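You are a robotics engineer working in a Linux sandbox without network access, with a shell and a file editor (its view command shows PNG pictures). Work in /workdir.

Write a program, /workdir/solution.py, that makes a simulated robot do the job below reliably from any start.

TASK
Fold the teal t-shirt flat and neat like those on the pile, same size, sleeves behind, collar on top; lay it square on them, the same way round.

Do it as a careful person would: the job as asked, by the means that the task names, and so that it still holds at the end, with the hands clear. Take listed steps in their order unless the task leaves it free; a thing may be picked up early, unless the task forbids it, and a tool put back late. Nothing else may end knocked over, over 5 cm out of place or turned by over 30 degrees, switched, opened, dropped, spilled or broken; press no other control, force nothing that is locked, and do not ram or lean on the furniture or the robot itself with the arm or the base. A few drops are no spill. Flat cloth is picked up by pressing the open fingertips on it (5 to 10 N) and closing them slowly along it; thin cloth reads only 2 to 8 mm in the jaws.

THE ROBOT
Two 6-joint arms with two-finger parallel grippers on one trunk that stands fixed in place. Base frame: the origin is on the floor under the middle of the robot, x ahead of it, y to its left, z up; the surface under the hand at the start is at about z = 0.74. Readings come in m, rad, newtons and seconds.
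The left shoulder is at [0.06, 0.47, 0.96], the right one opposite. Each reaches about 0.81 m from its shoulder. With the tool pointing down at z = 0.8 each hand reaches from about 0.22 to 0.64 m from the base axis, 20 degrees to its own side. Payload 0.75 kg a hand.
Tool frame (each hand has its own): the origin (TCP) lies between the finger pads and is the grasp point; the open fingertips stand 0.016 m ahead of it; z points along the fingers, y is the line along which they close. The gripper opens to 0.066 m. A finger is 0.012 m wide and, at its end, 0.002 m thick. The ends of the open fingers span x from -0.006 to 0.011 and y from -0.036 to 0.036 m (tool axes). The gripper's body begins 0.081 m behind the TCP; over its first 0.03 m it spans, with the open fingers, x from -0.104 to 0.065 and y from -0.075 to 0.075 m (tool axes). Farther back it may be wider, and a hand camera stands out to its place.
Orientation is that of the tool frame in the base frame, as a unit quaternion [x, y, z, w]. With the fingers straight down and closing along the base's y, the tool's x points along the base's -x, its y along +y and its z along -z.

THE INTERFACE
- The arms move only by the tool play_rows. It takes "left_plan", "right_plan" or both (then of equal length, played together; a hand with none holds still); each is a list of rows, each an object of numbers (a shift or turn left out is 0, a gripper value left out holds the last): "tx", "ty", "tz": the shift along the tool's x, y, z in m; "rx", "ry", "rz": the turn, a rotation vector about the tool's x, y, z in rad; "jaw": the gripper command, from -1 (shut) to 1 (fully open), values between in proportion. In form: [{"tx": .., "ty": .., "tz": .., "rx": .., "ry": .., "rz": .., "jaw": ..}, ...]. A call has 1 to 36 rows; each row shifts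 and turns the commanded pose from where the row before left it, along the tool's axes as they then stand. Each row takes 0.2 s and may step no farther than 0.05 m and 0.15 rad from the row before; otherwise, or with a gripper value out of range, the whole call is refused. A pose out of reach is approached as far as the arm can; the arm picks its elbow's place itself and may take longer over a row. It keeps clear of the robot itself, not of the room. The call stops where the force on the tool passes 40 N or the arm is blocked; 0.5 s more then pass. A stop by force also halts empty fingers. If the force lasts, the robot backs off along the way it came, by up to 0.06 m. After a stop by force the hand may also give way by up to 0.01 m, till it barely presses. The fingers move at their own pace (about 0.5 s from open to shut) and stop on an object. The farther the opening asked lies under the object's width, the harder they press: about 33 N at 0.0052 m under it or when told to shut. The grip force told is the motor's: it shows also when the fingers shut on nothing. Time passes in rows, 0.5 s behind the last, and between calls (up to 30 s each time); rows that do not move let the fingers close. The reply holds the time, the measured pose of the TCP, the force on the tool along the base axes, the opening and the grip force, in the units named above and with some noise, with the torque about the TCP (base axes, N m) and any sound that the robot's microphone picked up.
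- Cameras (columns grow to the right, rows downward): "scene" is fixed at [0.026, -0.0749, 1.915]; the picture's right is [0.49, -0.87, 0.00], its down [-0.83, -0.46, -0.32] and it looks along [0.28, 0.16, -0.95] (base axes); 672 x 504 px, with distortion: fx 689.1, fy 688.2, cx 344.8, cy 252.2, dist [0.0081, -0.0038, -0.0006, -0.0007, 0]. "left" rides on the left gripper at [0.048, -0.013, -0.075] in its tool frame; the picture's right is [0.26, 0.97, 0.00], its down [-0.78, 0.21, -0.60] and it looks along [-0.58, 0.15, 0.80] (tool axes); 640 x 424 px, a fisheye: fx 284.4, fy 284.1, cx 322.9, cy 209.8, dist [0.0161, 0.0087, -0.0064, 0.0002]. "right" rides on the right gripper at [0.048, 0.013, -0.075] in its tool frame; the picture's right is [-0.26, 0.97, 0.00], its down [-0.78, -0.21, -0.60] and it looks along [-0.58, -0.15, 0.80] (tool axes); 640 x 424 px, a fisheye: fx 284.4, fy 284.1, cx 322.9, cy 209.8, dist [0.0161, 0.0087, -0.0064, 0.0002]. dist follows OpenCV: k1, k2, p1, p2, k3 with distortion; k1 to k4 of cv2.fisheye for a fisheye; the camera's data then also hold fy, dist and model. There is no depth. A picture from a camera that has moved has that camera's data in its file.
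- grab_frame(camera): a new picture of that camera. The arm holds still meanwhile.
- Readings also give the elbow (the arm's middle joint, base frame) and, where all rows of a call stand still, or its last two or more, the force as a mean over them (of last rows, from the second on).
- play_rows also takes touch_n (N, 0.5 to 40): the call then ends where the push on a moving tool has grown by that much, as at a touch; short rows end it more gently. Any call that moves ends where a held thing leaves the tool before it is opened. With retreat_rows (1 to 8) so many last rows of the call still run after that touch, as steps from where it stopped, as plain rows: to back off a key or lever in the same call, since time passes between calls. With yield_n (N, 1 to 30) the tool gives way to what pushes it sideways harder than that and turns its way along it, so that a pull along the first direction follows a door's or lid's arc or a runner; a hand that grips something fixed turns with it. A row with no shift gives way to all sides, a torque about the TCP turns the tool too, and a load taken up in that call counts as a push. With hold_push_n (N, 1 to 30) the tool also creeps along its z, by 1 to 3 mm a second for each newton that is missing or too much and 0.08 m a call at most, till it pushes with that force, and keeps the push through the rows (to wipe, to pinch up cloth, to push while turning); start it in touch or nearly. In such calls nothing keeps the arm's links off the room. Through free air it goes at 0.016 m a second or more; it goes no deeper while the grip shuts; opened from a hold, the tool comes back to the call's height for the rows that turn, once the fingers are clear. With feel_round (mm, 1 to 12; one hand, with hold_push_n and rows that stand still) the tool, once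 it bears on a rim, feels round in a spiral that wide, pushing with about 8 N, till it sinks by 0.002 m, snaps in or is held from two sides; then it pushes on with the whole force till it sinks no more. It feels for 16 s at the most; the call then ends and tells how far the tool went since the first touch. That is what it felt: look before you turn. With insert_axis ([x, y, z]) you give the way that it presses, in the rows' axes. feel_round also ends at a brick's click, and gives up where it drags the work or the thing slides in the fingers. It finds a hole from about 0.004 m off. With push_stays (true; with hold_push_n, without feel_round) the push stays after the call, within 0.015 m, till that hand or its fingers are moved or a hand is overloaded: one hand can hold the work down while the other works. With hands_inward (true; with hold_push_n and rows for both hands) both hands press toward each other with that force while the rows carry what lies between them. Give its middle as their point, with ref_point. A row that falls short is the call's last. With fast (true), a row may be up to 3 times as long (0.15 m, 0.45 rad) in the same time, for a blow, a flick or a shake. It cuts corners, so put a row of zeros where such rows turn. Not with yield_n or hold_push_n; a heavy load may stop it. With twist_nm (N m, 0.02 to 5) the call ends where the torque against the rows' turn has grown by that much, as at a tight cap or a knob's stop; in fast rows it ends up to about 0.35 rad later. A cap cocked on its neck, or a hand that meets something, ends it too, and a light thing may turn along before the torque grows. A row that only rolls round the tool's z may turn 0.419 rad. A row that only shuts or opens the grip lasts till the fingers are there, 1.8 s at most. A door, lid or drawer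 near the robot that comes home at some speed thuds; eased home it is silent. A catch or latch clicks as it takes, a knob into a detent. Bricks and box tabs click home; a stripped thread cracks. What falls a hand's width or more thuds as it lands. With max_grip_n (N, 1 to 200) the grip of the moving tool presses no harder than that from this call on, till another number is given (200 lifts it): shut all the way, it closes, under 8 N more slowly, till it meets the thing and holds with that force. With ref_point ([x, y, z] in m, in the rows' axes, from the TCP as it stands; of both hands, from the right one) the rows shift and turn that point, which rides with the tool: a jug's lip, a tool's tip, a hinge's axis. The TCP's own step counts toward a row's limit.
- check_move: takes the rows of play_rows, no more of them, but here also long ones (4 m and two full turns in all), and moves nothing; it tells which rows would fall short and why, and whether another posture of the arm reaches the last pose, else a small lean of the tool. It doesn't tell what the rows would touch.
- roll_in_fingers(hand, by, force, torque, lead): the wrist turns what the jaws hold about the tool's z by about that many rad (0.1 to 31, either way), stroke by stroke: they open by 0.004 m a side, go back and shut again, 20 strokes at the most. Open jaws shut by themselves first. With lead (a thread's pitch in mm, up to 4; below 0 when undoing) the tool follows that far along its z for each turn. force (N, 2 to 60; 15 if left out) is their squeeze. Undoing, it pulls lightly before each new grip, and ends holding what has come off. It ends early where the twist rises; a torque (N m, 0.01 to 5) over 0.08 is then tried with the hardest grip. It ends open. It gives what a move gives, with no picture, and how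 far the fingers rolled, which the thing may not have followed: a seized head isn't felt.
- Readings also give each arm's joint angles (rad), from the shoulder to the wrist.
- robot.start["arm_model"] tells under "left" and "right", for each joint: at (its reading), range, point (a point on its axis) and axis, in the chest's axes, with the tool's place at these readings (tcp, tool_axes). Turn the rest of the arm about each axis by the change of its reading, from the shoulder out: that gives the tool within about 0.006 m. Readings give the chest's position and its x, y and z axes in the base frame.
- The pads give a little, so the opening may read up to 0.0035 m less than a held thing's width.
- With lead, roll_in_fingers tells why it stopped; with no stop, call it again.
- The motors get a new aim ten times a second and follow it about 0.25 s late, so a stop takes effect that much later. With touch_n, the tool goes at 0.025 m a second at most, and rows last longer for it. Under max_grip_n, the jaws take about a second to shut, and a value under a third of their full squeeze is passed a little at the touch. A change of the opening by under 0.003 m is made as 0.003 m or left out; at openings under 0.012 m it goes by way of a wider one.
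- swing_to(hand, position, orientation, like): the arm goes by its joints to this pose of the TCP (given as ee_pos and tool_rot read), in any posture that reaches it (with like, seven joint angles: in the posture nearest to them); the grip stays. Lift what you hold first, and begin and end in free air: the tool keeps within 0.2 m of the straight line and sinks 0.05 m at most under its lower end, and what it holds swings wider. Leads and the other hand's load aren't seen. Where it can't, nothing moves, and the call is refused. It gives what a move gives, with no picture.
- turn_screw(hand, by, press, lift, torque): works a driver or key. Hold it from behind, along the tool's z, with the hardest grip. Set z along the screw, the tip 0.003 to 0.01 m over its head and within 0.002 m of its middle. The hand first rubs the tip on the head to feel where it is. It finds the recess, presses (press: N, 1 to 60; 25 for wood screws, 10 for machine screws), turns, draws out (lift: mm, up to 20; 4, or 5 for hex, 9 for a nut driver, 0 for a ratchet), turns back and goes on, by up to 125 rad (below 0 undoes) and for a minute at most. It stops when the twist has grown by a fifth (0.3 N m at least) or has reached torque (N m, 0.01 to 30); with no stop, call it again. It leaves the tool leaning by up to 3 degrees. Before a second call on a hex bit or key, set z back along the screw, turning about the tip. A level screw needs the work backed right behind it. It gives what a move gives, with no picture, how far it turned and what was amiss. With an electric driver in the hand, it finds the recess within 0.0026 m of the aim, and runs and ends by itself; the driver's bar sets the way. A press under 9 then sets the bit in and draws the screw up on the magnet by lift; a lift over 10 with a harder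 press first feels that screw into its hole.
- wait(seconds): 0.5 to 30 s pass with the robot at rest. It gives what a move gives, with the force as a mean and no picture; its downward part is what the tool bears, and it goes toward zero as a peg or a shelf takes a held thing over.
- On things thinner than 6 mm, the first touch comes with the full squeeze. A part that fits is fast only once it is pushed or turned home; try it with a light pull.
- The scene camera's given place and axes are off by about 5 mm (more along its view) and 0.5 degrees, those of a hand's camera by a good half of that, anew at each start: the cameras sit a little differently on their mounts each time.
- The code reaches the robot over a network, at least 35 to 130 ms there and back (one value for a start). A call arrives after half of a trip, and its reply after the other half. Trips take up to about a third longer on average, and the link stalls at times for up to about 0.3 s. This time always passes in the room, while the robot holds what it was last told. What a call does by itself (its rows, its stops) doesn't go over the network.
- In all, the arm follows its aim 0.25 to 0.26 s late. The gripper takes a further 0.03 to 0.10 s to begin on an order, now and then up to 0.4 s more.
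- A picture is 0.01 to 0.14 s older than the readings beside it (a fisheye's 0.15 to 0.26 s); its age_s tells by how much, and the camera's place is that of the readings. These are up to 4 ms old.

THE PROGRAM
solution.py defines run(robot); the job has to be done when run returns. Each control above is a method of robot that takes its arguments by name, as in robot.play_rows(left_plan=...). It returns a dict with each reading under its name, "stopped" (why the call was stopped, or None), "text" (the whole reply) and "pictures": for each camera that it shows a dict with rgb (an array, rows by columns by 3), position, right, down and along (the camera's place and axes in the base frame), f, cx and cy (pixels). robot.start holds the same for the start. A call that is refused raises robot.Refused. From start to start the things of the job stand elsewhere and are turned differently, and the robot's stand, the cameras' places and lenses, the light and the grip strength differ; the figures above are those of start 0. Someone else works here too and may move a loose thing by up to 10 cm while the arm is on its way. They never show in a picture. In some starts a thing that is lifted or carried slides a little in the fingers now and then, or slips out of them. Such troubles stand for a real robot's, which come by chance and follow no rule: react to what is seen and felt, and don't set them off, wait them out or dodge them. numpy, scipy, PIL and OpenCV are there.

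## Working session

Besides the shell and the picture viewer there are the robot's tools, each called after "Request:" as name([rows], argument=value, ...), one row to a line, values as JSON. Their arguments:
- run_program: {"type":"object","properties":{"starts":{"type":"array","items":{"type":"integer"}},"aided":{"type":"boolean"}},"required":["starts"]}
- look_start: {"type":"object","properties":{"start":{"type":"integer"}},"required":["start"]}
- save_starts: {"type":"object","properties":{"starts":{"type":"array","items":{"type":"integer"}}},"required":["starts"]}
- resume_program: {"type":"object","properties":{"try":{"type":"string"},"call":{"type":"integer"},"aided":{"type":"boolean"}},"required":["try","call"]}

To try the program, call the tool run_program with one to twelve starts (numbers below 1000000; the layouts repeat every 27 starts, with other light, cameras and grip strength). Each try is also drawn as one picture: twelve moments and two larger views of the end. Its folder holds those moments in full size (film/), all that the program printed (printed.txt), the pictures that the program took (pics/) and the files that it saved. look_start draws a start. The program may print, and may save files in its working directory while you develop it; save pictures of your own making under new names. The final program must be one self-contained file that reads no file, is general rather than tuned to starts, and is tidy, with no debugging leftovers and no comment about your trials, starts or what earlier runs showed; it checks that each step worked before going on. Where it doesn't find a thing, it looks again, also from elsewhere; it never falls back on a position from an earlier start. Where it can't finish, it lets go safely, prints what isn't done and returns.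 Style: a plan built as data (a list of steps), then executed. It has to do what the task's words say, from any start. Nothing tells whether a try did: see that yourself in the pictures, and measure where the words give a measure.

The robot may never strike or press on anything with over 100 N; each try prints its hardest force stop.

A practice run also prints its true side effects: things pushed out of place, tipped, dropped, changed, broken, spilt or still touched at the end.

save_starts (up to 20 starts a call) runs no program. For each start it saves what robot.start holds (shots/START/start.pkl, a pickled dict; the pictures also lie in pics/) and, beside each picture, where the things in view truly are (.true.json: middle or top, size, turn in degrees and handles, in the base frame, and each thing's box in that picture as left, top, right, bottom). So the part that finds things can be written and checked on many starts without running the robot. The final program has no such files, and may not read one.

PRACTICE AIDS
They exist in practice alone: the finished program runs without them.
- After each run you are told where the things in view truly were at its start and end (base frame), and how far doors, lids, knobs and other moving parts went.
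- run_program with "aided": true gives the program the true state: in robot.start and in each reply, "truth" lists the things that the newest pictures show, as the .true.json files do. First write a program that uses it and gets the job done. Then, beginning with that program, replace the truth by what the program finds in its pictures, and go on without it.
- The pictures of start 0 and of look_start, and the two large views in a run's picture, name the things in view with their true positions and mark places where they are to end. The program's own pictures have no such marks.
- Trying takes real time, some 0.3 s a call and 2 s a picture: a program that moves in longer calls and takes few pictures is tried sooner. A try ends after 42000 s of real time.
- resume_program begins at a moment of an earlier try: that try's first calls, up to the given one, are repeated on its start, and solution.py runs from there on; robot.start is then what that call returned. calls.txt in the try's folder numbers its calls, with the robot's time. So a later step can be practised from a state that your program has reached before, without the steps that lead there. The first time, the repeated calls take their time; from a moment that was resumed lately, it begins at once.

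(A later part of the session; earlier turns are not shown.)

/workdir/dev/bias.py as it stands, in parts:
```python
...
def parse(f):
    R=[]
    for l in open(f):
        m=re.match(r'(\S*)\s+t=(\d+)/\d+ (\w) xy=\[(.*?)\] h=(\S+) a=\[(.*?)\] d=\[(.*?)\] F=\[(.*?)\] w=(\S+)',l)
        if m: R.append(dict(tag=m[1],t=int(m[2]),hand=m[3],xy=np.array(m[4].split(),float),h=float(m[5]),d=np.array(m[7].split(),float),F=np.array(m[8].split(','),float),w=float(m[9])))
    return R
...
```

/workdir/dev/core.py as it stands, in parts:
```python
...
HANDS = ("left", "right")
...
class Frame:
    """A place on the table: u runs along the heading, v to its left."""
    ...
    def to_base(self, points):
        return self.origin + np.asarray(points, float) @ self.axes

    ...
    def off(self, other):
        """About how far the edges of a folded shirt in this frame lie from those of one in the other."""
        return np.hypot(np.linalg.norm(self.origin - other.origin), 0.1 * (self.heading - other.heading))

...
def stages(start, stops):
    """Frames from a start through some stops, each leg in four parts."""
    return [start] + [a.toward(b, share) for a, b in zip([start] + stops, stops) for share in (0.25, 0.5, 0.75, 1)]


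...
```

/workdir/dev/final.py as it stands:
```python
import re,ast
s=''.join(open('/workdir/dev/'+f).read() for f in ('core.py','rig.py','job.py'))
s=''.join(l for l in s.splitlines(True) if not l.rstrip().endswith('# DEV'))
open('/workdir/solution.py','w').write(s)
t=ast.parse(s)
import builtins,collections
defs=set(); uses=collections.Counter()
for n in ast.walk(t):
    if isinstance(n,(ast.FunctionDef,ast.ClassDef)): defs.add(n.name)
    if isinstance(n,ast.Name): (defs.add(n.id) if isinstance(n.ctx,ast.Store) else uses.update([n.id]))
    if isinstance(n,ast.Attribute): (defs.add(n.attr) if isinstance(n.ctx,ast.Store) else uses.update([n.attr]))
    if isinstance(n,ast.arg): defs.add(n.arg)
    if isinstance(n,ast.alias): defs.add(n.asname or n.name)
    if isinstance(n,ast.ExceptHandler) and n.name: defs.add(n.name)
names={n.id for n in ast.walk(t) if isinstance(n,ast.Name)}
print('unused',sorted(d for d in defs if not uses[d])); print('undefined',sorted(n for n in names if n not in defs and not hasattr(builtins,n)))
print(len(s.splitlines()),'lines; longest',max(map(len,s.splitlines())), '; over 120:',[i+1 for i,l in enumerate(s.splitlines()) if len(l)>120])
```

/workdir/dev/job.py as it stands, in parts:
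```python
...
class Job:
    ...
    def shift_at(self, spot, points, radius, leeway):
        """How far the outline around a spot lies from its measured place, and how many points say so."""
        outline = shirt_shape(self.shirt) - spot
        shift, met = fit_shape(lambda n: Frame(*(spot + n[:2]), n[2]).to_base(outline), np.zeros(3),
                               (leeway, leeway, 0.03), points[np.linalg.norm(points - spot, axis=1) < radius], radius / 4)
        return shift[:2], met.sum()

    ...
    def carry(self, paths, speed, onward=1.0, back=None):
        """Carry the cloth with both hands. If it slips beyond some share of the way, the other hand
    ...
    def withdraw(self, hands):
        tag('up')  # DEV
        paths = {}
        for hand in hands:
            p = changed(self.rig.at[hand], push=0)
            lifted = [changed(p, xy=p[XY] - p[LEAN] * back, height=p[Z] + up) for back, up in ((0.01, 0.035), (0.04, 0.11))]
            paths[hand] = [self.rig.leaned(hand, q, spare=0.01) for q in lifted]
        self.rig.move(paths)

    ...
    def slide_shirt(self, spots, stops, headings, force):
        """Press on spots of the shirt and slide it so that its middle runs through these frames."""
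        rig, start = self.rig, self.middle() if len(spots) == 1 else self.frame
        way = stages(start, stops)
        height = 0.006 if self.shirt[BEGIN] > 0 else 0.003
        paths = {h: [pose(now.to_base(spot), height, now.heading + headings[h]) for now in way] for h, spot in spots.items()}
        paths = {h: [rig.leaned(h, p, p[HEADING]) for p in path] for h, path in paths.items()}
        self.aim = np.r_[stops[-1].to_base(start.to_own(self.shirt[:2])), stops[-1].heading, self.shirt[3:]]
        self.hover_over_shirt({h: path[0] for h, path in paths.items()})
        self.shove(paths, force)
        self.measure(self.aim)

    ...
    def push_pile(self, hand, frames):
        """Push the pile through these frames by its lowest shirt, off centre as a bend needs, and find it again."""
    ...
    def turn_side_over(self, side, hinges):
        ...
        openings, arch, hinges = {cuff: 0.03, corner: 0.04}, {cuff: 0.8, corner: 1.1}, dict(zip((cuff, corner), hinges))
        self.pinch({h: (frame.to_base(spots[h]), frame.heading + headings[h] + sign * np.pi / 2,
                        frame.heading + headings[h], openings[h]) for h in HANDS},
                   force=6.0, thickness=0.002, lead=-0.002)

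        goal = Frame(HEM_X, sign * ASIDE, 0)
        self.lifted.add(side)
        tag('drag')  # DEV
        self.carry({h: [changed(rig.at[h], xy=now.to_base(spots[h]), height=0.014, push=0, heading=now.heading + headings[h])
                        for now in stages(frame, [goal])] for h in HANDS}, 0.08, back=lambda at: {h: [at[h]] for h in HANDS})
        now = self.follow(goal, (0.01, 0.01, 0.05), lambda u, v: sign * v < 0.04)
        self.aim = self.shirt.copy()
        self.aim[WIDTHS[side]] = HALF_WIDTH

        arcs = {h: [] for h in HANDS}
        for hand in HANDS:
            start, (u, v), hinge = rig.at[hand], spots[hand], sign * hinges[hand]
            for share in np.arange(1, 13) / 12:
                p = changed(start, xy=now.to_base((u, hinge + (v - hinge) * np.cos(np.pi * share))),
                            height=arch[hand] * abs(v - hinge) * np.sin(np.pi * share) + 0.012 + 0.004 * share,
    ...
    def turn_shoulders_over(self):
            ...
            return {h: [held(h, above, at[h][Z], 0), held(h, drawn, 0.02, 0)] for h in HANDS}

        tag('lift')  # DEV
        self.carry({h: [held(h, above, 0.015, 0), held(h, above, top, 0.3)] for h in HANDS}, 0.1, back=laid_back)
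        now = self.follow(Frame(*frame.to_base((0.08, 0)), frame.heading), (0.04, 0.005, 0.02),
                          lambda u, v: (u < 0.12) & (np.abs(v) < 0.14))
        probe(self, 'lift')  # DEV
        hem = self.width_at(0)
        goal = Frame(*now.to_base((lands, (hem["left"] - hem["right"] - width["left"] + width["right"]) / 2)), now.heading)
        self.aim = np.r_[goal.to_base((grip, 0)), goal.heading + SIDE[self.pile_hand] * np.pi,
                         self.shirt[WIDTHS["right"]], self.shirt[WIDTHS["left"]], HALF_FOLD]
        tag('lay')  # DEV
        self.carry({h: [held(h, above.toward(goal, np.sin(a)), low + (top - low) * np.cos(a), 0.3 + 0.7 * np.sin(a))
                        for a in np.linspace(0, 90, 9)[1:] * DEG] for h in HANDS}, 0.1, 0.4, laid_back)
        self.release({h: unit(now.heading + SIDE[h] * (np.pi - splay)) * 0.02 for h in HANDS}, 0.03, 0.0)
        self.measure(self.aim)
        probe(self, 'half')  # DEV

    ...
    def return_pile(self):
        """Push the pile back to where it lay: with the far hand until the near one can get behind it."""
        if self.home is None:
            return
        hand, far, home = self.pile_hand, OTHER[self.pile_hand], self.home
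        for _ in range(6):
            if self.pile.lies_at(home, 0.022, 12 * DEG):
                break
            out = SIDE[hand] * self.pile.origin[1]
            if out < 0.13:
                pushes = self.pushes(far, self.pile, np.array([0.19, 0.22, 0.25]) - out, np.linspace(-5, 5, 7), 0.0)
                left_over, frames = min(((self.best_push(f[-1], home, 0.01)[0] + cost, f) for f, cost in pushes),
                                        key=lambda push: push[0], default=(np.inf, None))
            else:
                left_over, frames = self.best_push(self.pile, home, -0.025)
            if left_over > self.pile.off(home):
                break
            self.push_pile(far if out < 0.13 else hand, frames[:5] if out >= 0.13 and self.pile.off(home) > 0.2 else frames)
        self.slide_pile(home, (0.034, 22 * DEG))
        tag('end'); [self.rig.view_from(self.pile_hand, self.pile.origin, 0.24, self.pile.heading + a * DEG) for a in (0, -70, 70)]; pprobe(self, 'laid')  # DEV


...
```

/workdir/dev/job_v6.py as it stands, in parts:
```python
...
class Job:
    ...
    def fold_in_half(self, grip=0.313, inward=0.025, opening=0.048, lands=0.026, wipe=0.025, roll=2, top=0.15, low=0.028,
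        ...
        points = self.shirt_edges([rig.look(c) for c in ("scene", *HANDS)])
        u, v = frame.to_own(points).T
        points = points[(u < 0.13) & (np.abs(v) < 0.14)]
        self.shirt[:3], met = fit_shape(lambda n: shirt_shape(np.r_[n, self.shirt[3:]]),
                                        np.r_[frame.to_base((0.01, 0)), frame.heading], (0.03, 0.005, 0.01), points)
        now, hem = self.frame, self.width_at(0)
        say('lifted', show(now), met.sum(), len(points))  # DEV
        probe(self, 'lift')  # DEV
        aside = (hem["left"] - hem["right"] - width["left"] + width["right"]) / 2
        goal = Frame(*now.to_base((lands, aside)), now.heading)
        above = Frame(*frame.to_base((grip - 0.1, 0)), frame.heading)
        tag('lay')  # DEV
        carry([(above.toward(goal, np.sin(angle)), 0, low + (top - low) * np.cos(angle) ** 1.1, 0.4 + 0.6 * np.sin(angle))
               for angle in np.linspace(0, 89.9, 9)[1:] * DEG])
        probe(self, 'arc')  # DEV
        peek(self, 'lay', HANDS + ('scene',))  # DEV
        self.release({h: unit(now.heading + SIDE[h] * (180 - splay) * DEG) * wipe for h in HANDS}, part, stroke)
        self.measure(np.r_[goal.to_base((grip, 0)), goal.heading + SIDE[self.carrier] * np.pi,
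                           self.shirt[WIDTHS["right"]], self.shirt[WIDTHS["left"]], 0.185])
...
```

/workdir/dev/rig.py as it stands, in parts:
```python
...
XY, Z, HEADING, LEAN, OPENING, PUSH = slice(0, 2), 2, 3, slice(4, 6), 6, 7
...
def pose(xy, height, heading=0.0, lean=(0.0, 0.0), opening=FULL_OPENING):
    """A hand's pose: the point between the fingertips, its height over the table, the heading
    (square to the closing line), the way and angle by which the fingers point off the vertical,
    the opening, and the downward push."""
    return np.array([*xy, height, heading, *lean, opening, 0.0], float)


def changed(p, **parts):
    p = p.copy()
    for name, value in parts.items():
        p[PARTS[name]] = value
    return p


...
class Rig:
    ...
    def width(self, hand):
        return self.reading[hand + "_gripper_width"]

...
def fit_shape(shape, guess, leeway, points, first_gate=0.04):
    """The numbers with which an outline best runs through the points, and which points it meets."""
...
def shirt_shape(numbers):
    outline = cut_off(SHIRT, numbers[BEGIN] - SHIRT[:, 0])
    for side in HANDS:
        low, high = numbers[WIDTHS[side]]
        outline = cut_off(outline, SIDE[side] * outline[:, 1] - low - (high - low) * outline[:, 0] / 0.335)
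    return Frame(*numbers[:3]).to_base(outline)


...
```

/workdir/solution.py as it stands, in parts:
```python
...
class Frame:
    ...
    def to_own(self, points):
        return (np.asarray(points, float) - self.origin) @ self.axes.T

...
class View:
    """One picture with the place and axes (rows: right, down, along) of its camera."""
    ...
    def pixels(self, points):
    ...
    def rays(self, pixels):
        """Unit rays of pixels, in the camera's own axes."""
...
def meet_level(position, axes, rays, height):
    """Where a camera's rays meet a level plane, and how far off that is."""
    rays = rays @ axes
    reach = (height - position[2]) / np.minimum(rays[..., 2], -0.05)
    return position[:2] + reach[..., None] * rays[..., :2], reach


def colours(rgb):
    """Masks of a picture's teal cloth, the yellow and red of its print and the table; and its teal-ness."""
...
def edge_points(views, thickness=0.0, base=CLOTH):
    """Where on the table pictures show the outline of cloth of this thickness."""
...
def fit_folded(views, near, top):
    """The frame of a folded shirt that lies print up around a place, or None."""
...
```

```bash
cd /workdir; awk 'length>120 {print FILENAME": "FNR": "$0}' dev/job.py dev/core.py dev/rig.py; cp dev/job.py dev/job_v14.py
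python3 - <<'E'
p='/workdir/dev/job.py'
s=open(p).read()
def rep(a,b):
    global s
    assert s.count(a)==1,(s.count(a),a)
    s=s.replace(a,b)
rep("""        outline = shirt_shape(self.shirt) - spot
        shift, met = fit_shape(lambda n: Frame(*(spot + n[:2]), n[2]).to_base(outline), np.zeros(3),
                               (leeway, leeway, 0.03), points[np.linalg.norm(points - spot, axis=1) < radius], radius / 4)
""","""        outline, around = shirt_shape(self.shirt) - spot, points[np.linalg.norm(points - spot, axis=1) < radius]
        shift, met = fit_shape(lambda n: Frame(*(spot + n[:2]), n[2]).to_base(outline), np.zeros(3),
                               (leeway, leeway, 0.03), around, radius / 4)
""")
rep("""            lifted = [changed(p, xy=p[XY] - p[LEAN] * back, height=p[Z] + up) for back, up in ((0.01, 0.035), (0.04, 0.11))]
""","""            lifted = [changed(p, xy=p[XY] - p[LEAN] * back, height=p[Z] + up)
                      for back, up in ((0.01, 0.035), (0.04, 0.11))]
""")
rep("""        paths = {h: [pose(now.to_base(spot), height, now.heading + headings[h]) for now in way] for h, spot in spots.items()}
""","""        paths = {h: [pose(now.to_base(spot), height, now.heading + headings[h]) for now in way]
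                 for h, spot in spots.items()}
""")
rep("""        self.carry({h: [changed(rig.at[h], xy=now.to_base(spots[h]), height=0.014, push=0, heading=now.heading + headings[h])
                        for now in stages(frame, [goal])] for h in HANDS}, 0.08, back=lambda at: {h: [at[h]] for h in HANDS})
""","""        self.carry({h: [changed(rig.at[h], xy=now.to_base(spots[h]), height=0.014, push=0,
                                heading=now.heading + headings[h]) for now in stages(frame, [goal])] for h in HANDS},
                   0.08, back=lambda at: {h: [at[h]] for h in HANDS})
""")
rep("""        goal = Frame(*now.to_base((lands, (hem["left"] - hem["right"] - width["left"] + width["right"]) / 2)), now.heading)
""","""        aside = (hem["left"] - hem["right"] - width["left"] + width["right"]) / 2
        goal = Frame(*now.to_base((lands, aside)), now.heading)
""")
rep("""            self.push_pile(far if out < 0.13 else hand, frames[:5] if out >= 0.13 and self.pile.off(home) > 0.2 else frames)
""","""            if out < 0.13:
                self.push_pile(far, frames)
            else:
                self.push_pile(hand, frames[:5] if self.pile.off(home) > 0.2 else frames)
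""")
open(p,'w').write(s)
E
cd dev && python3 final.py; cd ..; awk 'length>120 {print FNR": "length}' solution.py; python3 -c "import ast;ast.parse(open('solution.py').read())"; wc -l solution.py
```

```text
dev/job.py: 73:                                (leeway, leeway, 0.03), points[np.linalg.norm(points - spot, axis=1) < radius], radius / 4)
dev/job.py: 256:             lifted = [changed(p, xy=p[XY] - p[LEAN] * back, height=p[Z] + up) for back, up in ((0.01, 0.035), (0.04, 0.11))]
dev/job.py: 286:         paths = {h: [pose(now.to_base(spot), height, now.heading + headings[h]) for now in way] for h, spot in spots.items()}
dev/job.py: 471:         self.carry({h: [changed(rig.at[h], xy=now.to_base(spots[h]), height=0.014, push=0, heading=now.heading + headings[h])
dev/job.py: 472:                         for now in stages(frame, [goal])] for h in HANDS}, 0.08, back=lambda at: {h: [at[h]] for h in HANDS})
dev/job.py: 532:         goal = Frame(*now.to_base((lands, (hem["left"] - hem["right"] - width["left"] + width["right"]) / 2)), now.heading)
dev/job.py: 644:             self.push_pile(far if out < 0.13 else hand, frames[:5] if out >= 0.13 and self.pile.off(home) > 0.2 else frames)
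dev/job.py: 646:         tag('end'); [self.rig.view_from(self.pile_hand, self.pile.origin, 0.24, self.pile.heading + a * DEG) for a in (0, -70, 70)]; pprobe(self, 'laid')  # DEV
unused ['_', '__init__', 'run']
undefined []
1263 lines; longest 120 ; over 120: []
1263 solution.py
```

Request:
run_program(starts=[1000,1001,1002,1003,1004,1005,1006,1007,1008,1009,1010,1011], aided=false)

```text
start 1000: the program ran to its end; ended at 489 s after 311 calls; force stops 0; side effects: none; picture: runs/069_start1000/film.png
truly, at the start (base frame, m): teal t-shirt middle [0.375, 0.033, 0.742], its own corners (two of the hem, then the upper outer ends) [[0.194, -0.104, 0.742], [0.191, 0.165, 0.745], [0.46, 0.243, 0.743], [0.465, -0.175, 0.743]], the middle of its top edge [0.535, 0.035, 0.742], 100% lying open
truly, at the end (base frame, m): teal t-shirt middle [0.423, -0.391, 0.793], its own corners (two of the hem, then the upper outer ends) [[0.503, -0.404, 0.795], [0.47, -0.437, 0.789], [0.445, -0.45, 0.79], [0.432, -0.425, 0.799]], the middle of its top edge [0.504, -0.425, 0.791], 29% lying open; folded teal t-shirt middle [0.43, -0.391, 0.77], turned -120.0 degrees; folded teal t-shirt middle [0.424, -0.396, 0.75], turned -119.0 degrees
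The shirt lies folded on the pile.

start 1001: the program ran to its end; ended at 523 s after 330 calls; force stops 0; side effects: none; picture: runs/069_start1001/film.png
truly, at the start (base frame, m): teal t-shirt middle [0.466, 0.088, 0.742], its own corners (two of the hem, then the upper outer ends) [[0.323, -0.087, 0.742], [0.257, 0.174, 0.745], [0.5, 0.312, 0.743], [0.603, -0.093, 0.743]], the middle of its top edge [0.622, 0.127, 0.742], 100% lying open; folded teal t-shirt middle [0.537, -0.288, 0.77], turned -111.0 degrees; folded teal t-shirt middle [0.53, -0.3, 0.75], turned -113.0 degrees
truly, at the end (base frame, m): teal t-shirt middle [0.509, -0.3, 0.793], its own corners (two of the hem, then the upper outer ends) [[0.584, -0.286, 0.793], [0.569, -0.332, 0.797], [0.546, -0.29, 0.786], [0.536, -0.324, 0.793]], the middle of its top edge [0.59, -0.317, 0.79], 28% lying open; folded teal t-shirt middle [0.509, -0.302, 0.77], turned -103.0 degrees; folded teal t-shirt middle [0.505, -0.312, 0.75], turned -101.0 degrees
The shirt lies folded on the pile.

start 1002: the program ran to its end; ended at 523 s after 338 calls; force stops 1, the hardest at 40 N; side effects: none; picture: runs/069_start1002/film.png
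truly, at the start (base frame, m): teal t-shirt middle [0.43, 0.125, 0.742], its own corners (two of the hem, then the upper outer ends) [[0.241, -0.001, 0.742], [0.254, 0.268, 0.745], [0.527, 0.329, 0.743], [0.507, -0.088, 0.743]], the middle of its top edge [0.59, 0.117, 0.742], 100% lying open; folded teal t-shirt middle [0.387, -0.222, 0.77], turned -92.0 degrees; folded teal t-shirt middle [0.384, -0.233, 0.75], turned -95.0 degrees
truly, at the end (base frame, m): teal t-shirt middle [0.386, -0.229, 0.794], its own corners (two of the hem, then the upper outer ends) [[0.452, -0.198, 0.789], [0.454, -0.262, 0.791], [0.412, -0.263, 0.791], [0.406, -0.201, 0.787]], the middle of its top edge [0.47, -0.24, 0.783], 29% lying open; folded teal t-shirt middle [0.388, -0.231, 0.77], turned -93.0 degrees; folded teal t-shirt middle [0.384, -0.236, 0.75], turned -94.0 degrees
Trying to make room for the folding: a move was cut short.
The shirt lies folded on the pile.

start 1003: the program ran to its end; ended at 488 s after 314 calls; force stops 0; side effects: none; picture: runs/069_start1003/film.png
truly, at the start (base frame, m): teal t-shirt middle [0.436, 0.083, 0.742], its own corners (two of the hem, then the upper outer ends) [[0.232, -0.016, 0.742], [0.281, 0.249, 0.745], [0.56, 0.273, 0.743], [0.484, -0.138, 0.743]], the middle of its top edge [0.594, 0.054, 0.742], 100% lying open; folded teal t-shirt middle [0.383, -0.227, 0.77], turned -98.0 degrees; folded teal t-shirt middle [0.378, -0.242, 0.75], turned -100.0 degrees
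truly, at the end (base frame, m): teal t-shirt middle [0.377, -0.236, 0.793], its own corners (two of the hem, then the upper outer ends) [[0.443, -0.221, 0.789], [0.439, -0.263, 0.795], [0.433, -0.238, 0.786], [0.409, -0.272, 0.8]], the middle of its top edge [0.46, -0.24, 0.784], 28% lying open; folded teal t-shirt middle [0.385, -0.234, 0.77], turned -95.0 degrees; folded teal t-shirt middle [0.381, -0.242, 0.75], turned -95.0 degrees
The shirt lies folded on the pile.

start 1004: the program ran to its end; ended at 480 s after 314 calls; force stops 0; side effects: none; picture: runs/069_start1004/film.png
truly, at the start (base frame, m): teal t-shirt middle [0.454, 0.048, 0.742], its own corners (two of the hem, then the upper outer ends) [[0.243, -0.034, 0.742], [0.314, 0.225, 0.745], [0.594, 0.227, 0.743], [0.484, -0.177, 0.743]], the middle of its top edge [0.61, 0.006, 0.742], 100% lying open; folded teal t-shirt middle [0.369, -0.343, 0.77], turned -68.0 degrees; folded teal t-shirt middle [0.369, -0.346, 0.75], turned -71.0 degrees
truly, at the end (base frame, m): teal t-shirt middle [0.362, -0.354, 0.793], its own corners (two of the hem, then the upper outer ends) [[0.406, -0.292, 0.789], [0.42, -0.354, 0.795], [0.409, -0.335, 0.786], [0.39, -0.352, 0.797]], the middle of its top edge [0.447, -0.325, 0.782], 31% lying open; folded teal t-shirt middle [0.367, -0.351, 0.77], turned -71.0 degrees; folded teal t-shirt middle [0.366, -0.349, 0.75], turned -71.0 degrees
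The shirt lies folded on the pile.

start 1005: the program ran to its end; ended at 527 s after 344 calls; force stops 0; side effects: none; picture: runs/069_start1005/film.png
truly, at the start (base frame, m): teal t-shirt middle [0.467, 0.061, 0.742], its own corners (two of the hem, then the upper outer ends) [[0.288, -0.079, 0.742], [0.281, 0.19, 0.745], [0.549, 0.272, 0.743], [0.56, -0.146, 0.743]], the middle of its top edge [0.627, 0.065, 0.742], 100% lying open; folded teal t-shirt middle [0.392, -0.375, 0.77], turned -59.0 degrees; folded teal t-shirt middle [0.393, -0.382, 0.75], turned -62.0 degrees
truly, at the end (base frame, m): teal t-shirt middle [0.39, -0.391, 0.794], its own corners (two of the hem, then the upper outer ends) [[0.431, -0.333, 0.792], [0.456, -0.384, 0.79], [0.444, -0.385, 0.798], [0.415, -0.362, 0.785]], the middle of its top edge [0.463, -0.352, 0.783], 29% lying open; folded teal t-shirt middle [0.391, -0.383, 0.77], turned -61.0 degrees; folded teal t-shirt middle [0.39, -0.388, 0.75], turned -60.0 degrees
The shirt lies folded on the pile.

start 1006: the program ran to its end; ended at 486 s after 312 calls; force stops 0; side effects: none; picture: runs/069_start1006/film.png
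truly, at the start (base frame, m): teal t-shirt middle [0.436, -0.134, 0.742], its own corners (two of the hem, then the upper outer ends) [[0.237, -0.241, 0.742], [0.276, 0.025, 0.745], [0.553, 0.061, 0.743], [0.493, -0.353, 0.743]], the middle of its top edge [0.596, -0.157, 0.742], 100% lying open; folded teal t-shirt middle [0.403, -0.478, 0.77], turned -57.0 degrees; folded teal t-shirt middle [0.404, -0.487, 0.75], turned -60.0 degrees
truly, at the end (base frame, m): teal t-shirt middle [0.4, -0.487, 0.794], its own corners (two of the hem, then the upper outer ends) [[0.428, -0.427, 0.793], [0.456, -0.485, 0.791], [0.431, -0.468, 0.785], [0.417, -0.476, 0.79]], the middle of its top edge [0.483, -0.444, 0.782], 31% lying open; folded teal t-shirt middle [0.406, -0.486, 0.77], turned -61.0 degrees; folded teal t-shirt middle [0.404, -0.489, 0.75], turned -60.0 degrees
The shirt lies folded on the pile.

start 1007: the program ran to its end; ended at 625 s after 426 calls; force stops 3, the hardest at 40 N; side effects: none; picture: runs/069_start1007/film.png
truly, at the start (base frame, m): teal t-shirt middle [0.388, 0.059, 0.742], its own corners (two of the hem, then the upper outer ends) [[0.201, -0.069, 0.742], [0.211, 0.2, 0.745], [0.483, 0.265, 0.743], [0.468, -0.153, 0.743]], the middle of its top edge [0.548, 0.053, 0.742], 100% lying open; folded teal t-shirt middle [0.386, -0.332, 0.77], turned -106.0 degrees; folded teal t-shirt middle [0.381, -0.347, 0.75], turned -109.0 degrees
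truly, at the end (base frame, m): teal t-shirt middle [0.382, -0.339, 0.794], its own corners (two of the hem, then the upper outer ends) [[0.468, -0.335, 0.793], [0.447, -0.371, 0.794], [0.376, -0.346, 0.785], [0.405, -0.366, 0.803]], the middle of its top edge [0.463, -0.355, 0.792], 28% lying open; folded teal t-shirt middle [0.388, -0.337, 0.77], turned -106.0 degrees; folded teal t-shirt middle [0.383, -0.348, 0.75], turned -106.0 degrees
Trying to bring the pile up to it: a move was cut short.
Trying to bring the pile up to it: a move was cut short.
Trying to bring the pile up to it: a move was cut short.
The shirt lies folded on the pile.

start 1008: the program ran to its end; ended at 494 s after 315 calls; force stops 0; side effects: none; picture: runs/069_start1008/film.png
truly, at the start (base frame, m): teal t-shirt middle [0.489, 0.145, 0.742], its own corners (two of the hem, then the upper outer ends) [[0.315, 0.0, 0.742], [0.299, 0.269, 0.745], [0.564, 0.359, 0.743], [0.589, -0.058, 0.743]], the middle of its top edge [0.649, 0.155, 0.742], 100% lying open; folded teal t-shirt middle [0.585, -0.268, 0.77], turned -62.0 degrees; folded teal t-shirt middle [0.586, -0.273, 0.75], turned -65.0 degrees
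truly, at the end (base frame, m): teal t-shirt middle [0.588, -0.275, 0.793], its own corners (two of the hem, then the upper outer ends) [[0.624, -0.222, 0.79], [0.642, -0.271, 0.795], [0.628, -0.242, 0.785], [0.647, -0.281, 0.802]], the middle of its top edge [0.667, -0.227, 0.78], 30% lying open; folded teal t-shirt middle [0.59, -0.272, 0.77], turned -60.0 degrees; folded teal t-shirt middle [0.588, -0.277, 0.75], turned -61.0 degrees
The shirt lies folded on the pile.

start 1009: the program ran to its end; ended at 479 s after 311 calls; force stops 0; side effects: none; picture: runs/069_start1009/film.png
truly, at the start (base frame, m): teal t-shirt middle [0.436, -0.061, 0.742], its own corners (two of the hem, then the upper outer ends) [[0.22, -0.129, 0.742], [0.308, 0.125, 0.745], [0.587, 0.108, 0.743], [0.451, -0.288, 0.743]], the middle of its top edge [0.588, -0.114, 0.742], 100% lying open; folded teal t-shirt middle [0.412, -0.413, 0.77], turned -101.0 degrees; folded teal t-shirt middle [0.406, -0.428, 0.75], turned -104.0 degrees
truly, at the end (base frame, m): teal t-shirt middle [0.408, -0.426, 0.792], its own corners (two of the hem, then the upper outer ends) [[0.482, -0.408, 0.791], [0.475, -0.466, 0.792], [0.433, -0.455, 0.788], [0.439, -0.469, 0.797]], the middle of its top edge [0.488, -0.439, 0.787], 28% lying open; folded teal t-shirt middle [0.411, -0.42, 0.77], turned -101.0 degrees; folded teal t-shirt middle [0.406, -0.433, 0.75], turned -101.0 degrees
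The shirt lies folded on the pile.

start 1010: the program ran to its end; ended at 474 s after 311 calls; force stops 0; side effects: none; picture: runs/069_start1010/film.png
truly, at the start (base frame, m): teal t-shirt middle [0.49, -0.061, 0.742], its own corners (two of the hem, then the upper outer ends) [[0.304, -0.19, 0.742], [0.312, 0.079, 0.745], [0.584, 0.145, 0.743], [0.571, -0.273, 0.743]], the middle of its top edge [0.65, -0.066, 0.742], 100% lying open; folded teal t-shirt middle [0.376, -0.403, 0.77], turned -88.0 degrees; folded teal t-shirt middle [0.374, -0.411, 0.75], turned -90.0 degrees
truly, at the end (base frame, m): teal t-shirt middle [0.377, -0.419, 0.793], its own corners (two of the hem, then the upper outer ends) [[0.443, -0.385, 0.794], [0.44, -0.443, 0.79], [0.436, -0.416, 0.787], [0.417, -0.444, 0.799]], the middle of its top edge [0.456, -0.417, 0.778], 30% lying open; folded teal t-shirt middle [0.361, -0.41, 0.77], turned -94.0 degrees; folded teal t-shirt middle [0.375, -0.416, 0.75], turned -93.0 degrees
The shirt lies folded on the pile.

start 1011: the program ran to its end; ended at 502 s after 332 calls; force stops 0; side effects: none; picture: runs/069_start1011/film.png
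truly, at the start (base frame, m): teal t-shirt middle [0.427, 0.051, 0.742], its own corners (two of the hem, then the upper outer ends) [[0.263, -0.105, 0.742], [0.229, 0.162, 0.745], [0.487, 0.27, 0.743], [0.54, -0.145, 0.743]], the middle of its top edge [0.586, 0.072, 0.742], 100% lying open; folded teal t-shirt middle [0.509, -0.287, 0.77], turned -121.0 degrees; folded teal t-shirt middle [0.501, -0.292, 0.75], turned -124.0 degrees
truly, at the end (base frame, m): teal t-shirt middle [0.48, -0.301, 0.793], its own corners (two of the hem, then the upper outer ends) [[0.552, -0.297, 0.792], [0.54, -0.339, 0.793], [0.507, -0.348, 0.791], [0.494, -0.342, 0.803]], the middle of its top edge [0.563, -0.32, 0.784], 28% lying open; folded teal t-shirt middle [0.483, -0.297, 0.77], turned -108.0 degrees; folded teal t-shirt middle [0.479, -0.309, 0.75], turned -107.0 degrees
The shirt lies folded on the pile.
```

```bash
cd /workdir/runs; ls 069_start1000 069_start1000/film; ls 069_start1000/pics | tail -8; cat 069_start1007/printed.txt; grep -n -i "stop" 069_start1007/calls.txt | head; cat ../dev/vm.py
```

```text
069_start1000:
calls.txt
film
film.png
pics
printed.txt
solution.py

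069_start1000/film:
00_0s.png
01_22s.png
02_61s.png
03_83s.png
04_106s.png
05_146s.png
06_178s.png
07_228s.png
08_266s.png
09_322s.png
10_444s.png
11_489s.png
339_right.json
339_right.png
342_right.json
342_right.png
345_right.json
345_right.png
348_right.json
348_right.png
Trying to bring the pile up to it: a move was cut short.
Trying to bring the pile up to it: a move was cut short.
Trying to bring the pile up to it: a move was cut short.
The shirt lies folded on the pile.
"""vm.py COLS [crop=x0,x1,y0,y1] files: montage of saved views; scene views are drawn top-down"""
import sys,pickle,cv2,numpy as np,os
sys.path.insert(0,'/workdir/dev')
from core import View
cols=int(sys.argv[1]); fs=sys.argv[2:]; crop=(0.17,0.72,-0.3,0.3); z=0.745; W=1500//cols
while '=' in fs[0]:
    k,v=fs.pop(0).split('=')
    if k=='crop': crop=tuple(map(float,v.split(',')))
    if k=='z': z=float(v)
    if k=='w': W=int(v)
ims=[]
for f in fs:
    orth=f.endswith(':o'); f=f[:-2] if orth else f
    raw=f.endswith(':r'); f=f[:-2] if raw else f
    if f.endswith('.png'): im=cv2.imread(f); im=cv2.resize(im,(W,int(im.shape[0]*W/im.shape[1])),interpolation=cv2.INTER_AREA)
    else:
        v=View.__new__(View); v.__dict__=pickle.load(open(f,'rb'))
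        if (v.name=='scene' or orth) and not raw:
            res=(crop[3]-crop[2])/W; X,Y=np.meshgrid(np.arange(crop[1],crop[0],-res),crop[3]-np.arange(W)*res,indexing='ij')
            m=v.pixels(np.stack([X,Y,X*0+z],-1)).astype(np.float32); im=cv2.remap(v.rgb[:,:,::-1].copy(),m[...,0],m[...,1],cv2.INTER_CUBIC)
            for k in np.arange(-1,1,0.1):
                r=int((crop[1]-k)/res); c=int((crop[3]-k)/res)
                cv2.line(im,(0,r),(8,r),(0,0,255)); cv2.putText(im,'%.1f'%k,(9,r+4),0,0.35,(0,0,255)); cv2.line(im,(c,im.shape[0]-8),(c,im.shape[0]),(0,0,255)); cv2.putText(im,'%.1f'%k,(c-10,im.shape[0]-10),0,0.35,(0,0,255))
        else: im=cv2.resize(v.rgb[:,:,::-1],(W,int(v.rgb.shape[0]*W/v.rgb.shape[1])),interpolation=cv2.INTER_AREA)
    im=np.ascontiguousarray(im); cv2.putText(im,os.path.dirname(f).split('/')[-1][4:]+' '+os.path.basename(f)[:-4],(5,14),0,0.45,(0,0,255),1); ims.append(im)
while len(ims)%cols: ims.append(ims[0]*0)
rows=[]
for i in range(0,len(ims),cols):
    h=max(x.shape[0] for x in ims[i:i+cols]); rows.append(np.hstack([np.pad(x,((0,h-x.shape[0]),(0,0),(0,0))) for x in ims[i:i+cols]]))
cv2.imwrite('/workdir/pics/m.png',np.vstack(rows))
```

View /workdir/runs/069_start1000/film.png

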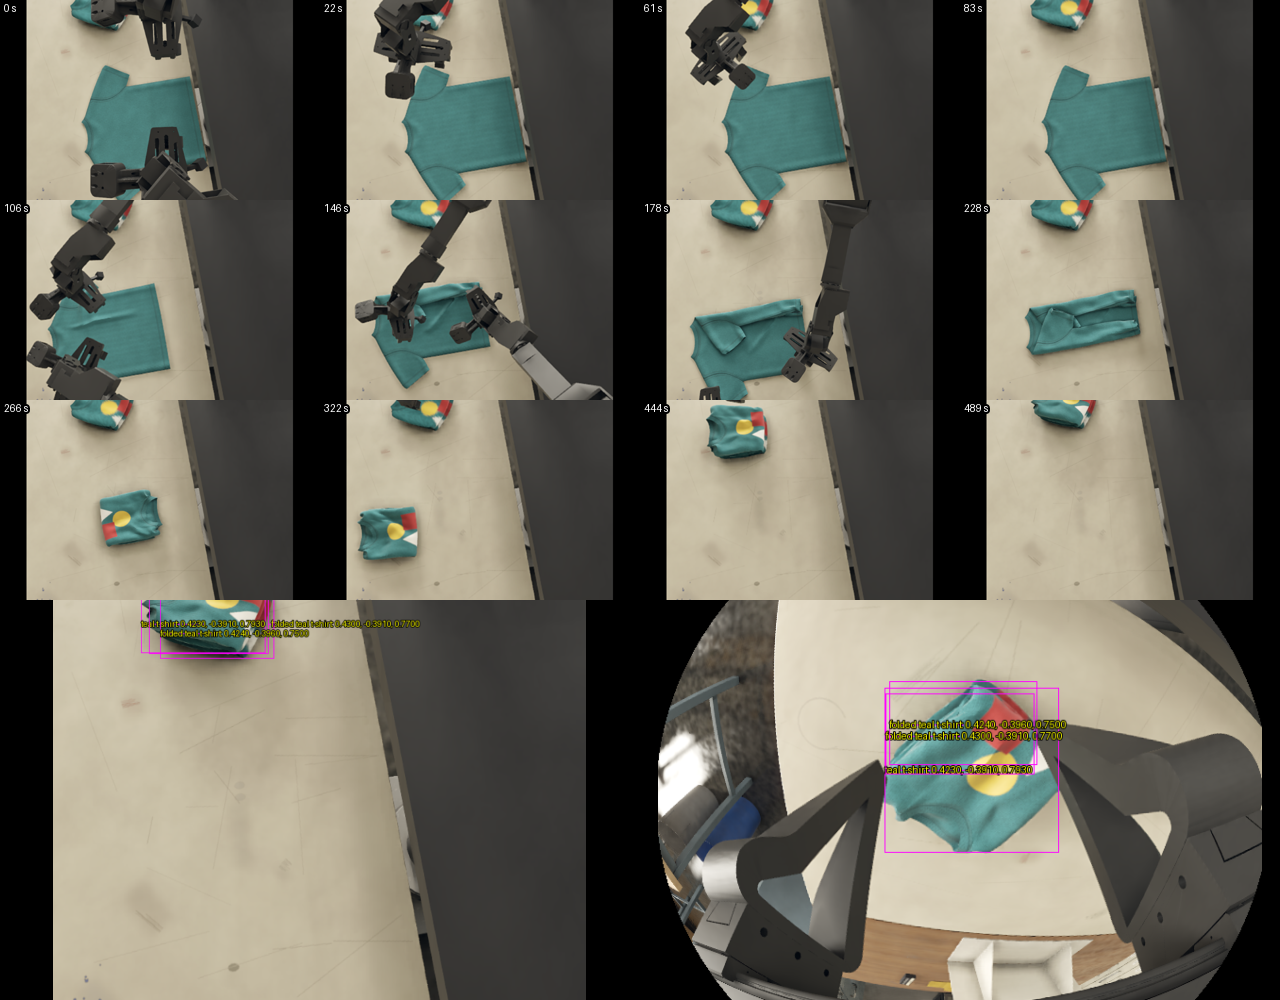

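```bash
cd /workdir; cat runs/069_start1000/pics/348_right.json; cat > dev/fin.py <<'E'
"""fin.py dirs: top-down view of the last hand picture of unaided runs, with sizes -> pics/f.png"""
import sys,glob,json,cv2,numpy as np,importlib.util
spec=importlib.util.spec_from_file_location('sol','/workdir/solution.py'); S=importlib.util.module_from_spec(spec); spec.loader.exec_module(S)
def load(f):
    d=json.load(open(f[:-4]+'.json')); d['rgb']=cv2.imread(f)[:,:,::-1].copy()
    if 'f' not in d: d['f']=d['fx']
    return S.View('right',d)
ims=[]
for d in sys.argv[1:]:
    fs=sorted(glob.glob(d+'/pics/*_right.png'),key=lambda f:int(f.split('/')[-1].split('_')[0]))
    v=load(fs[-1]); top=0.74+0.062
    c=S.colours(v.rgb); yy,xx=np.nonzero(c['teal']); 
    near=S.meet_level(v.position,v.axes,v.rays(np.array([[np.median(xx),np.median(yy)]])),top)[0][0]
    fr=S.fit_folded([v],near,0.74+S.STACK_HEIGHT)
    if fr is None: fr=S.Frame(*near,0)
    o=fr.to_own(S.edge_points([v],S.STACK_HEIGHT-0.01)); o=o[np.abs(o).max(1)<0.2]
    size=np.ptp(np.percentile(o,(1,99),axis=0),axis=0)
    res=0.0007; u=0.13-np.arange(372)*res
    g=fr.to_base(np.stack(np.meshgrid(u,u,indexing='ij'),-1))
    m=v.pixels(np.dstack([g,np.full(g.shape[:2],top)])).astype(np.float32)
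    im=cv2.remap(v.rgb[:,:,::-1].copy(),m[...,0],m[...,1],cv2.INTER_CUBIC)
    a,b=S.PILE_SIZE/2
    cv2.rectangle(im,(int((0.13-b)/res),int((0.13-a)/res)),(int((0.13+b)/res),int((0.13+a)/res)),(255,0,255),1)
    cv2.putText(im,'%s %.3f x %.3f'%(d.split('start')[-1].strip('/'),*size),(5,15),0,0.5,(0,0,255),1); ims.append(im)
    print(d,np.round(size,3))
while len(ims)%4: ims.append(ims[0]*0)
cv2.imwrite('/workdir/pics/f.png',np.vstack([np.hstack(ims[i:i+4]) for i in range(0,len(ims),4)]))
E
cd runs; python3 ../dev/fin.py 069_start*
```

```text
{"position": [0.3373, -0.3358, 1.0692], "right": [0.612, 0.7908, 0.0073], "down": [0.6235, -0.4881, 0.6108], "along": [0.4865, -0.3692, -0.7918], "f": 284.4, "cx": 322.9, "cy": 209.8, "fy": 284.1, "dist": [0.0161, 0.0087, -0.0064, 0.0002], "model": "fisheye", "age_s": 0.165}069_start1000 [0.184 0.164]
069_start1001 [0.18  0.162]
069_start1002 [0.19  0.169]
069_start1003 [0.182 0.163]
069_start1004 [0.183 0.171]
069_start1005 [0.184 0.178]
069_start1006 [0.181 0.176]
069_start1007 [0.182 0.164]
069_start1008 [0.183 0.17 ]
069_start1009 [0.185 0.172]
069_start1010 [0.187 0.172]
069_start1011 [0.182 0.159]
```

View /workdir/pics/f.png

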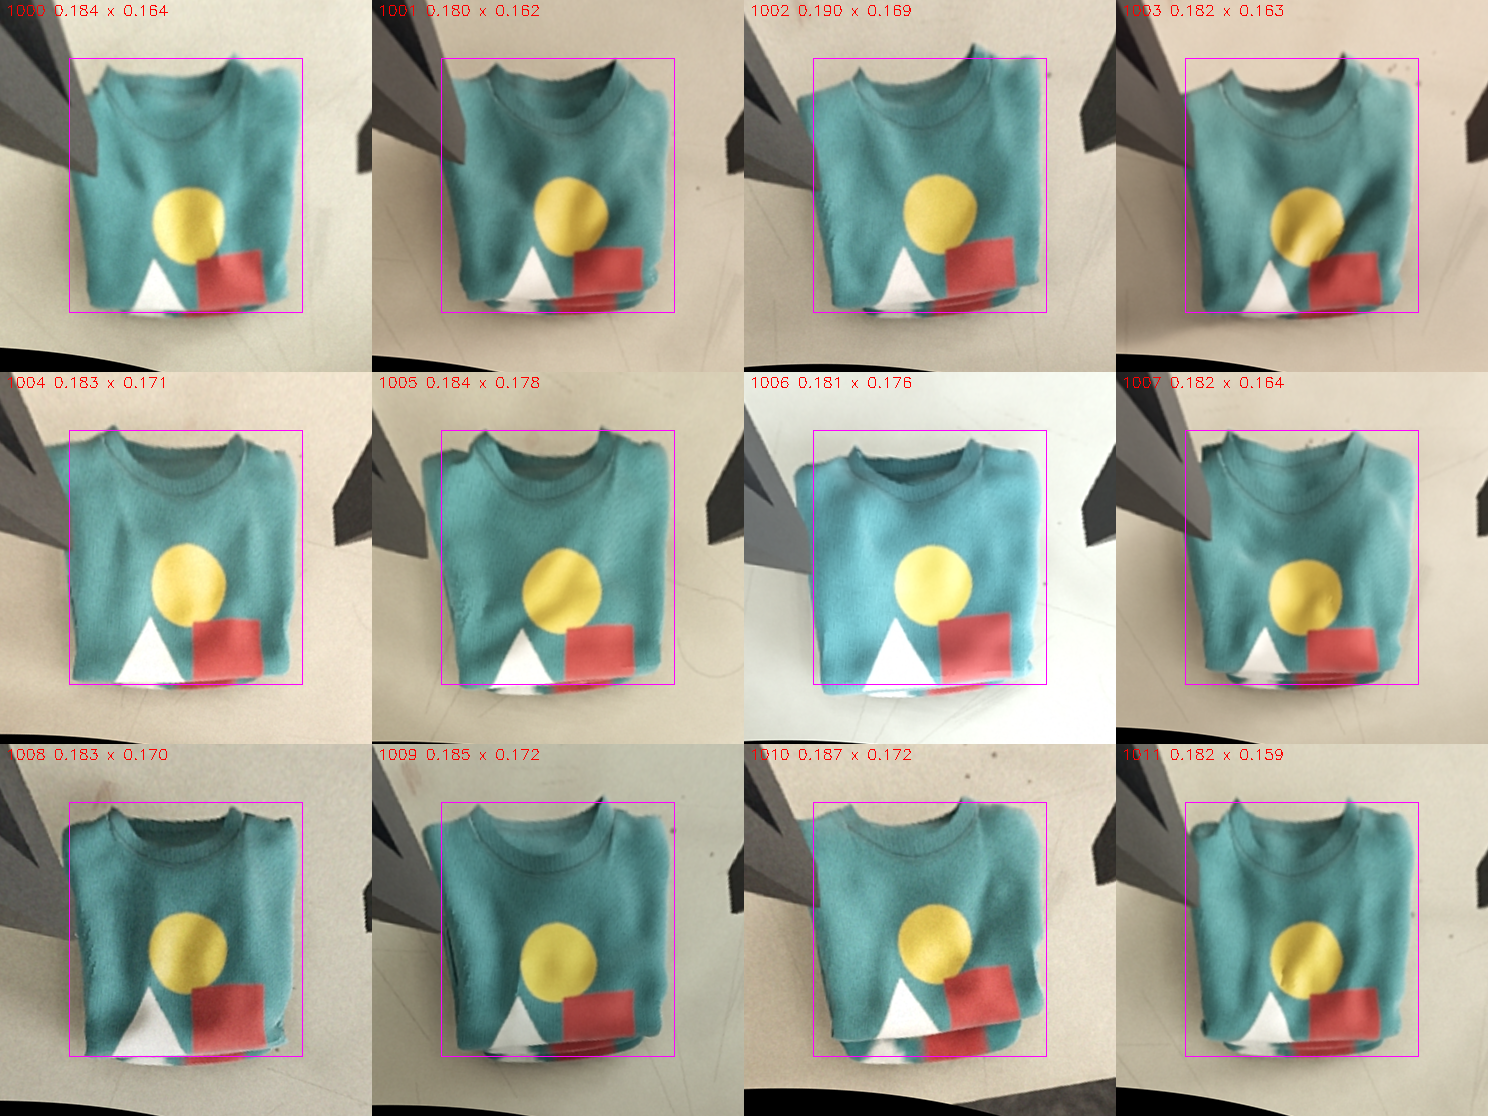

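```bash
cd /workdir/runs; sed -n 1,6p 069_start1007/calls.txt | cut -c1-250; wc -l 069_start1007/calls.txt; sed -n 225,345p 069_start1007/calls.txt | cut -c1-200
```

```text
1 2.8 s play_rows
2 2.9 s grab_frame
3 6.6 s play_rows
4 7.6 s wait
5 7.7 s grab_frame
6 11.0 s play_rows
426 069_start1007/calls.txt
225 331.1 s play_rows
226 332.0 s play_rows
227 333.4 s play_rows
228 334.9 s play_rows
229 336.6 s play_rows
230 339.4 s play_rows
231 340.5 s wait
232 340.6 s grab_frame
233 344.0 s play_rows
234 345.0 s wait
235 345.1 s grab_frame
236 348.5 s play_rows
237 348.6 s grab_frame
238 350.7 s play_rows
239 351.7 s wait
240 351.8 s grab_frame
241 354.9 s play_rows
242 355.9 s wait
243 356.0 s grab_frame
244 359.3 s play_rows
245 360.4 s wait
246 360.4 s grab_frame
247 361.6 s play_rows
248 362.8 s play_rows
249 364.6 s play_rows
250 365.3 s play_rows
251 365.9 s play_rows
252 366.7 s play_rows
253 367.5 s play_rows
254 369.1 s play_rows
255 370.8 s play_rows
256 372.4 s play_rows
257 373.4 s wait
258 373.5 s grab_frame
259 376.5 s play_rows
260 377.6 s wait
261 377.6 s grab_frame
262 381.1 s play_rows
263 382.2 s wait
264 382.2 s grab_frame
265 385.6 s play_rows
266 386.7 s wait
267 386.8 s grab_frame
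268 390.1 s play_rows
269 390.2 s grab_frame
270 392.2 s play_rows
271 393.3 s wait
272 393.3 s grab_frame
273 396.3 s play_rows
274 397.4 s wait
275 397.4 s grab_frame
276 401.1 s play_rows
277 402.1 s wait
278 402.1 s grab_frame
279 403.4 s play_rows
280 404.5 s play_rows
281 406.3 s play_rows
282 407.4 s play_rows
283 408.3 s play_rows
284 409.0 s play_rows
285 410.6 s play_rows
286 412.3 s play_rows
287 413.9 s play_rows
288 415.0 s wait
289 415.0 s grab_frame
290 418.2 s play_rows
291 419.3 s wait
292 419.3 s grab_frame
293 422.9 s play_rows
294 423.9 s wait
295 424.0 s grab_frame
296 427.4 s play_rows
297 428.4 s wait
298 428.5 s grab_frame
299 431.9 s play_rows
300 432.0 s grab_frame
301 434.0 s play_rows
302 435.1 s wait
303 435.1 s grab_frame
304 438.1 s play_rows
305 439.2 s wait
306 439.2 s grab_frame
307 442.6 s play_rows
308 443.6 s wait
309 443.6 s grab_frame
310 444.8 s play_rows
311 446.0 s play_rows
312 447.8 s play_rows
313 449.1 s play_rows
314 449.9 s play_rows
315 450.6 s play_rows
316 452.2 s play_rows
317 453.9 s play_rows
318 455.5 s play_rows
319 456.6 s wait
320 456.6 s grab_frame
321 459.6 s play_rows
322 460.7 s wait
323 460.7 s grab_frame
324 464.3 s play_rows
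325 465.4 s wait
326 465.4 s grab_frame
327 468.9 s play_rows
328 469.9 s wait
329 470.0 s grab_frame
330 473.4 s play_rows
331 473.4 s grab_frame
332 475.4 s play_rows
333 476.5 s wait
334 476.5 s grab_frame
335 479.5 s play_rows
336 480.6 s wait
337 480.6 s grab_frame
338 483.9 s play_rows
339 485.0 s wait
340 485.1 s grab_frame
341 486.3 s play_rows
342 487.4 s play_rows
343 489.4 s play_rows
344 490.1 s play_rows
345 496.3 s play_rows
```

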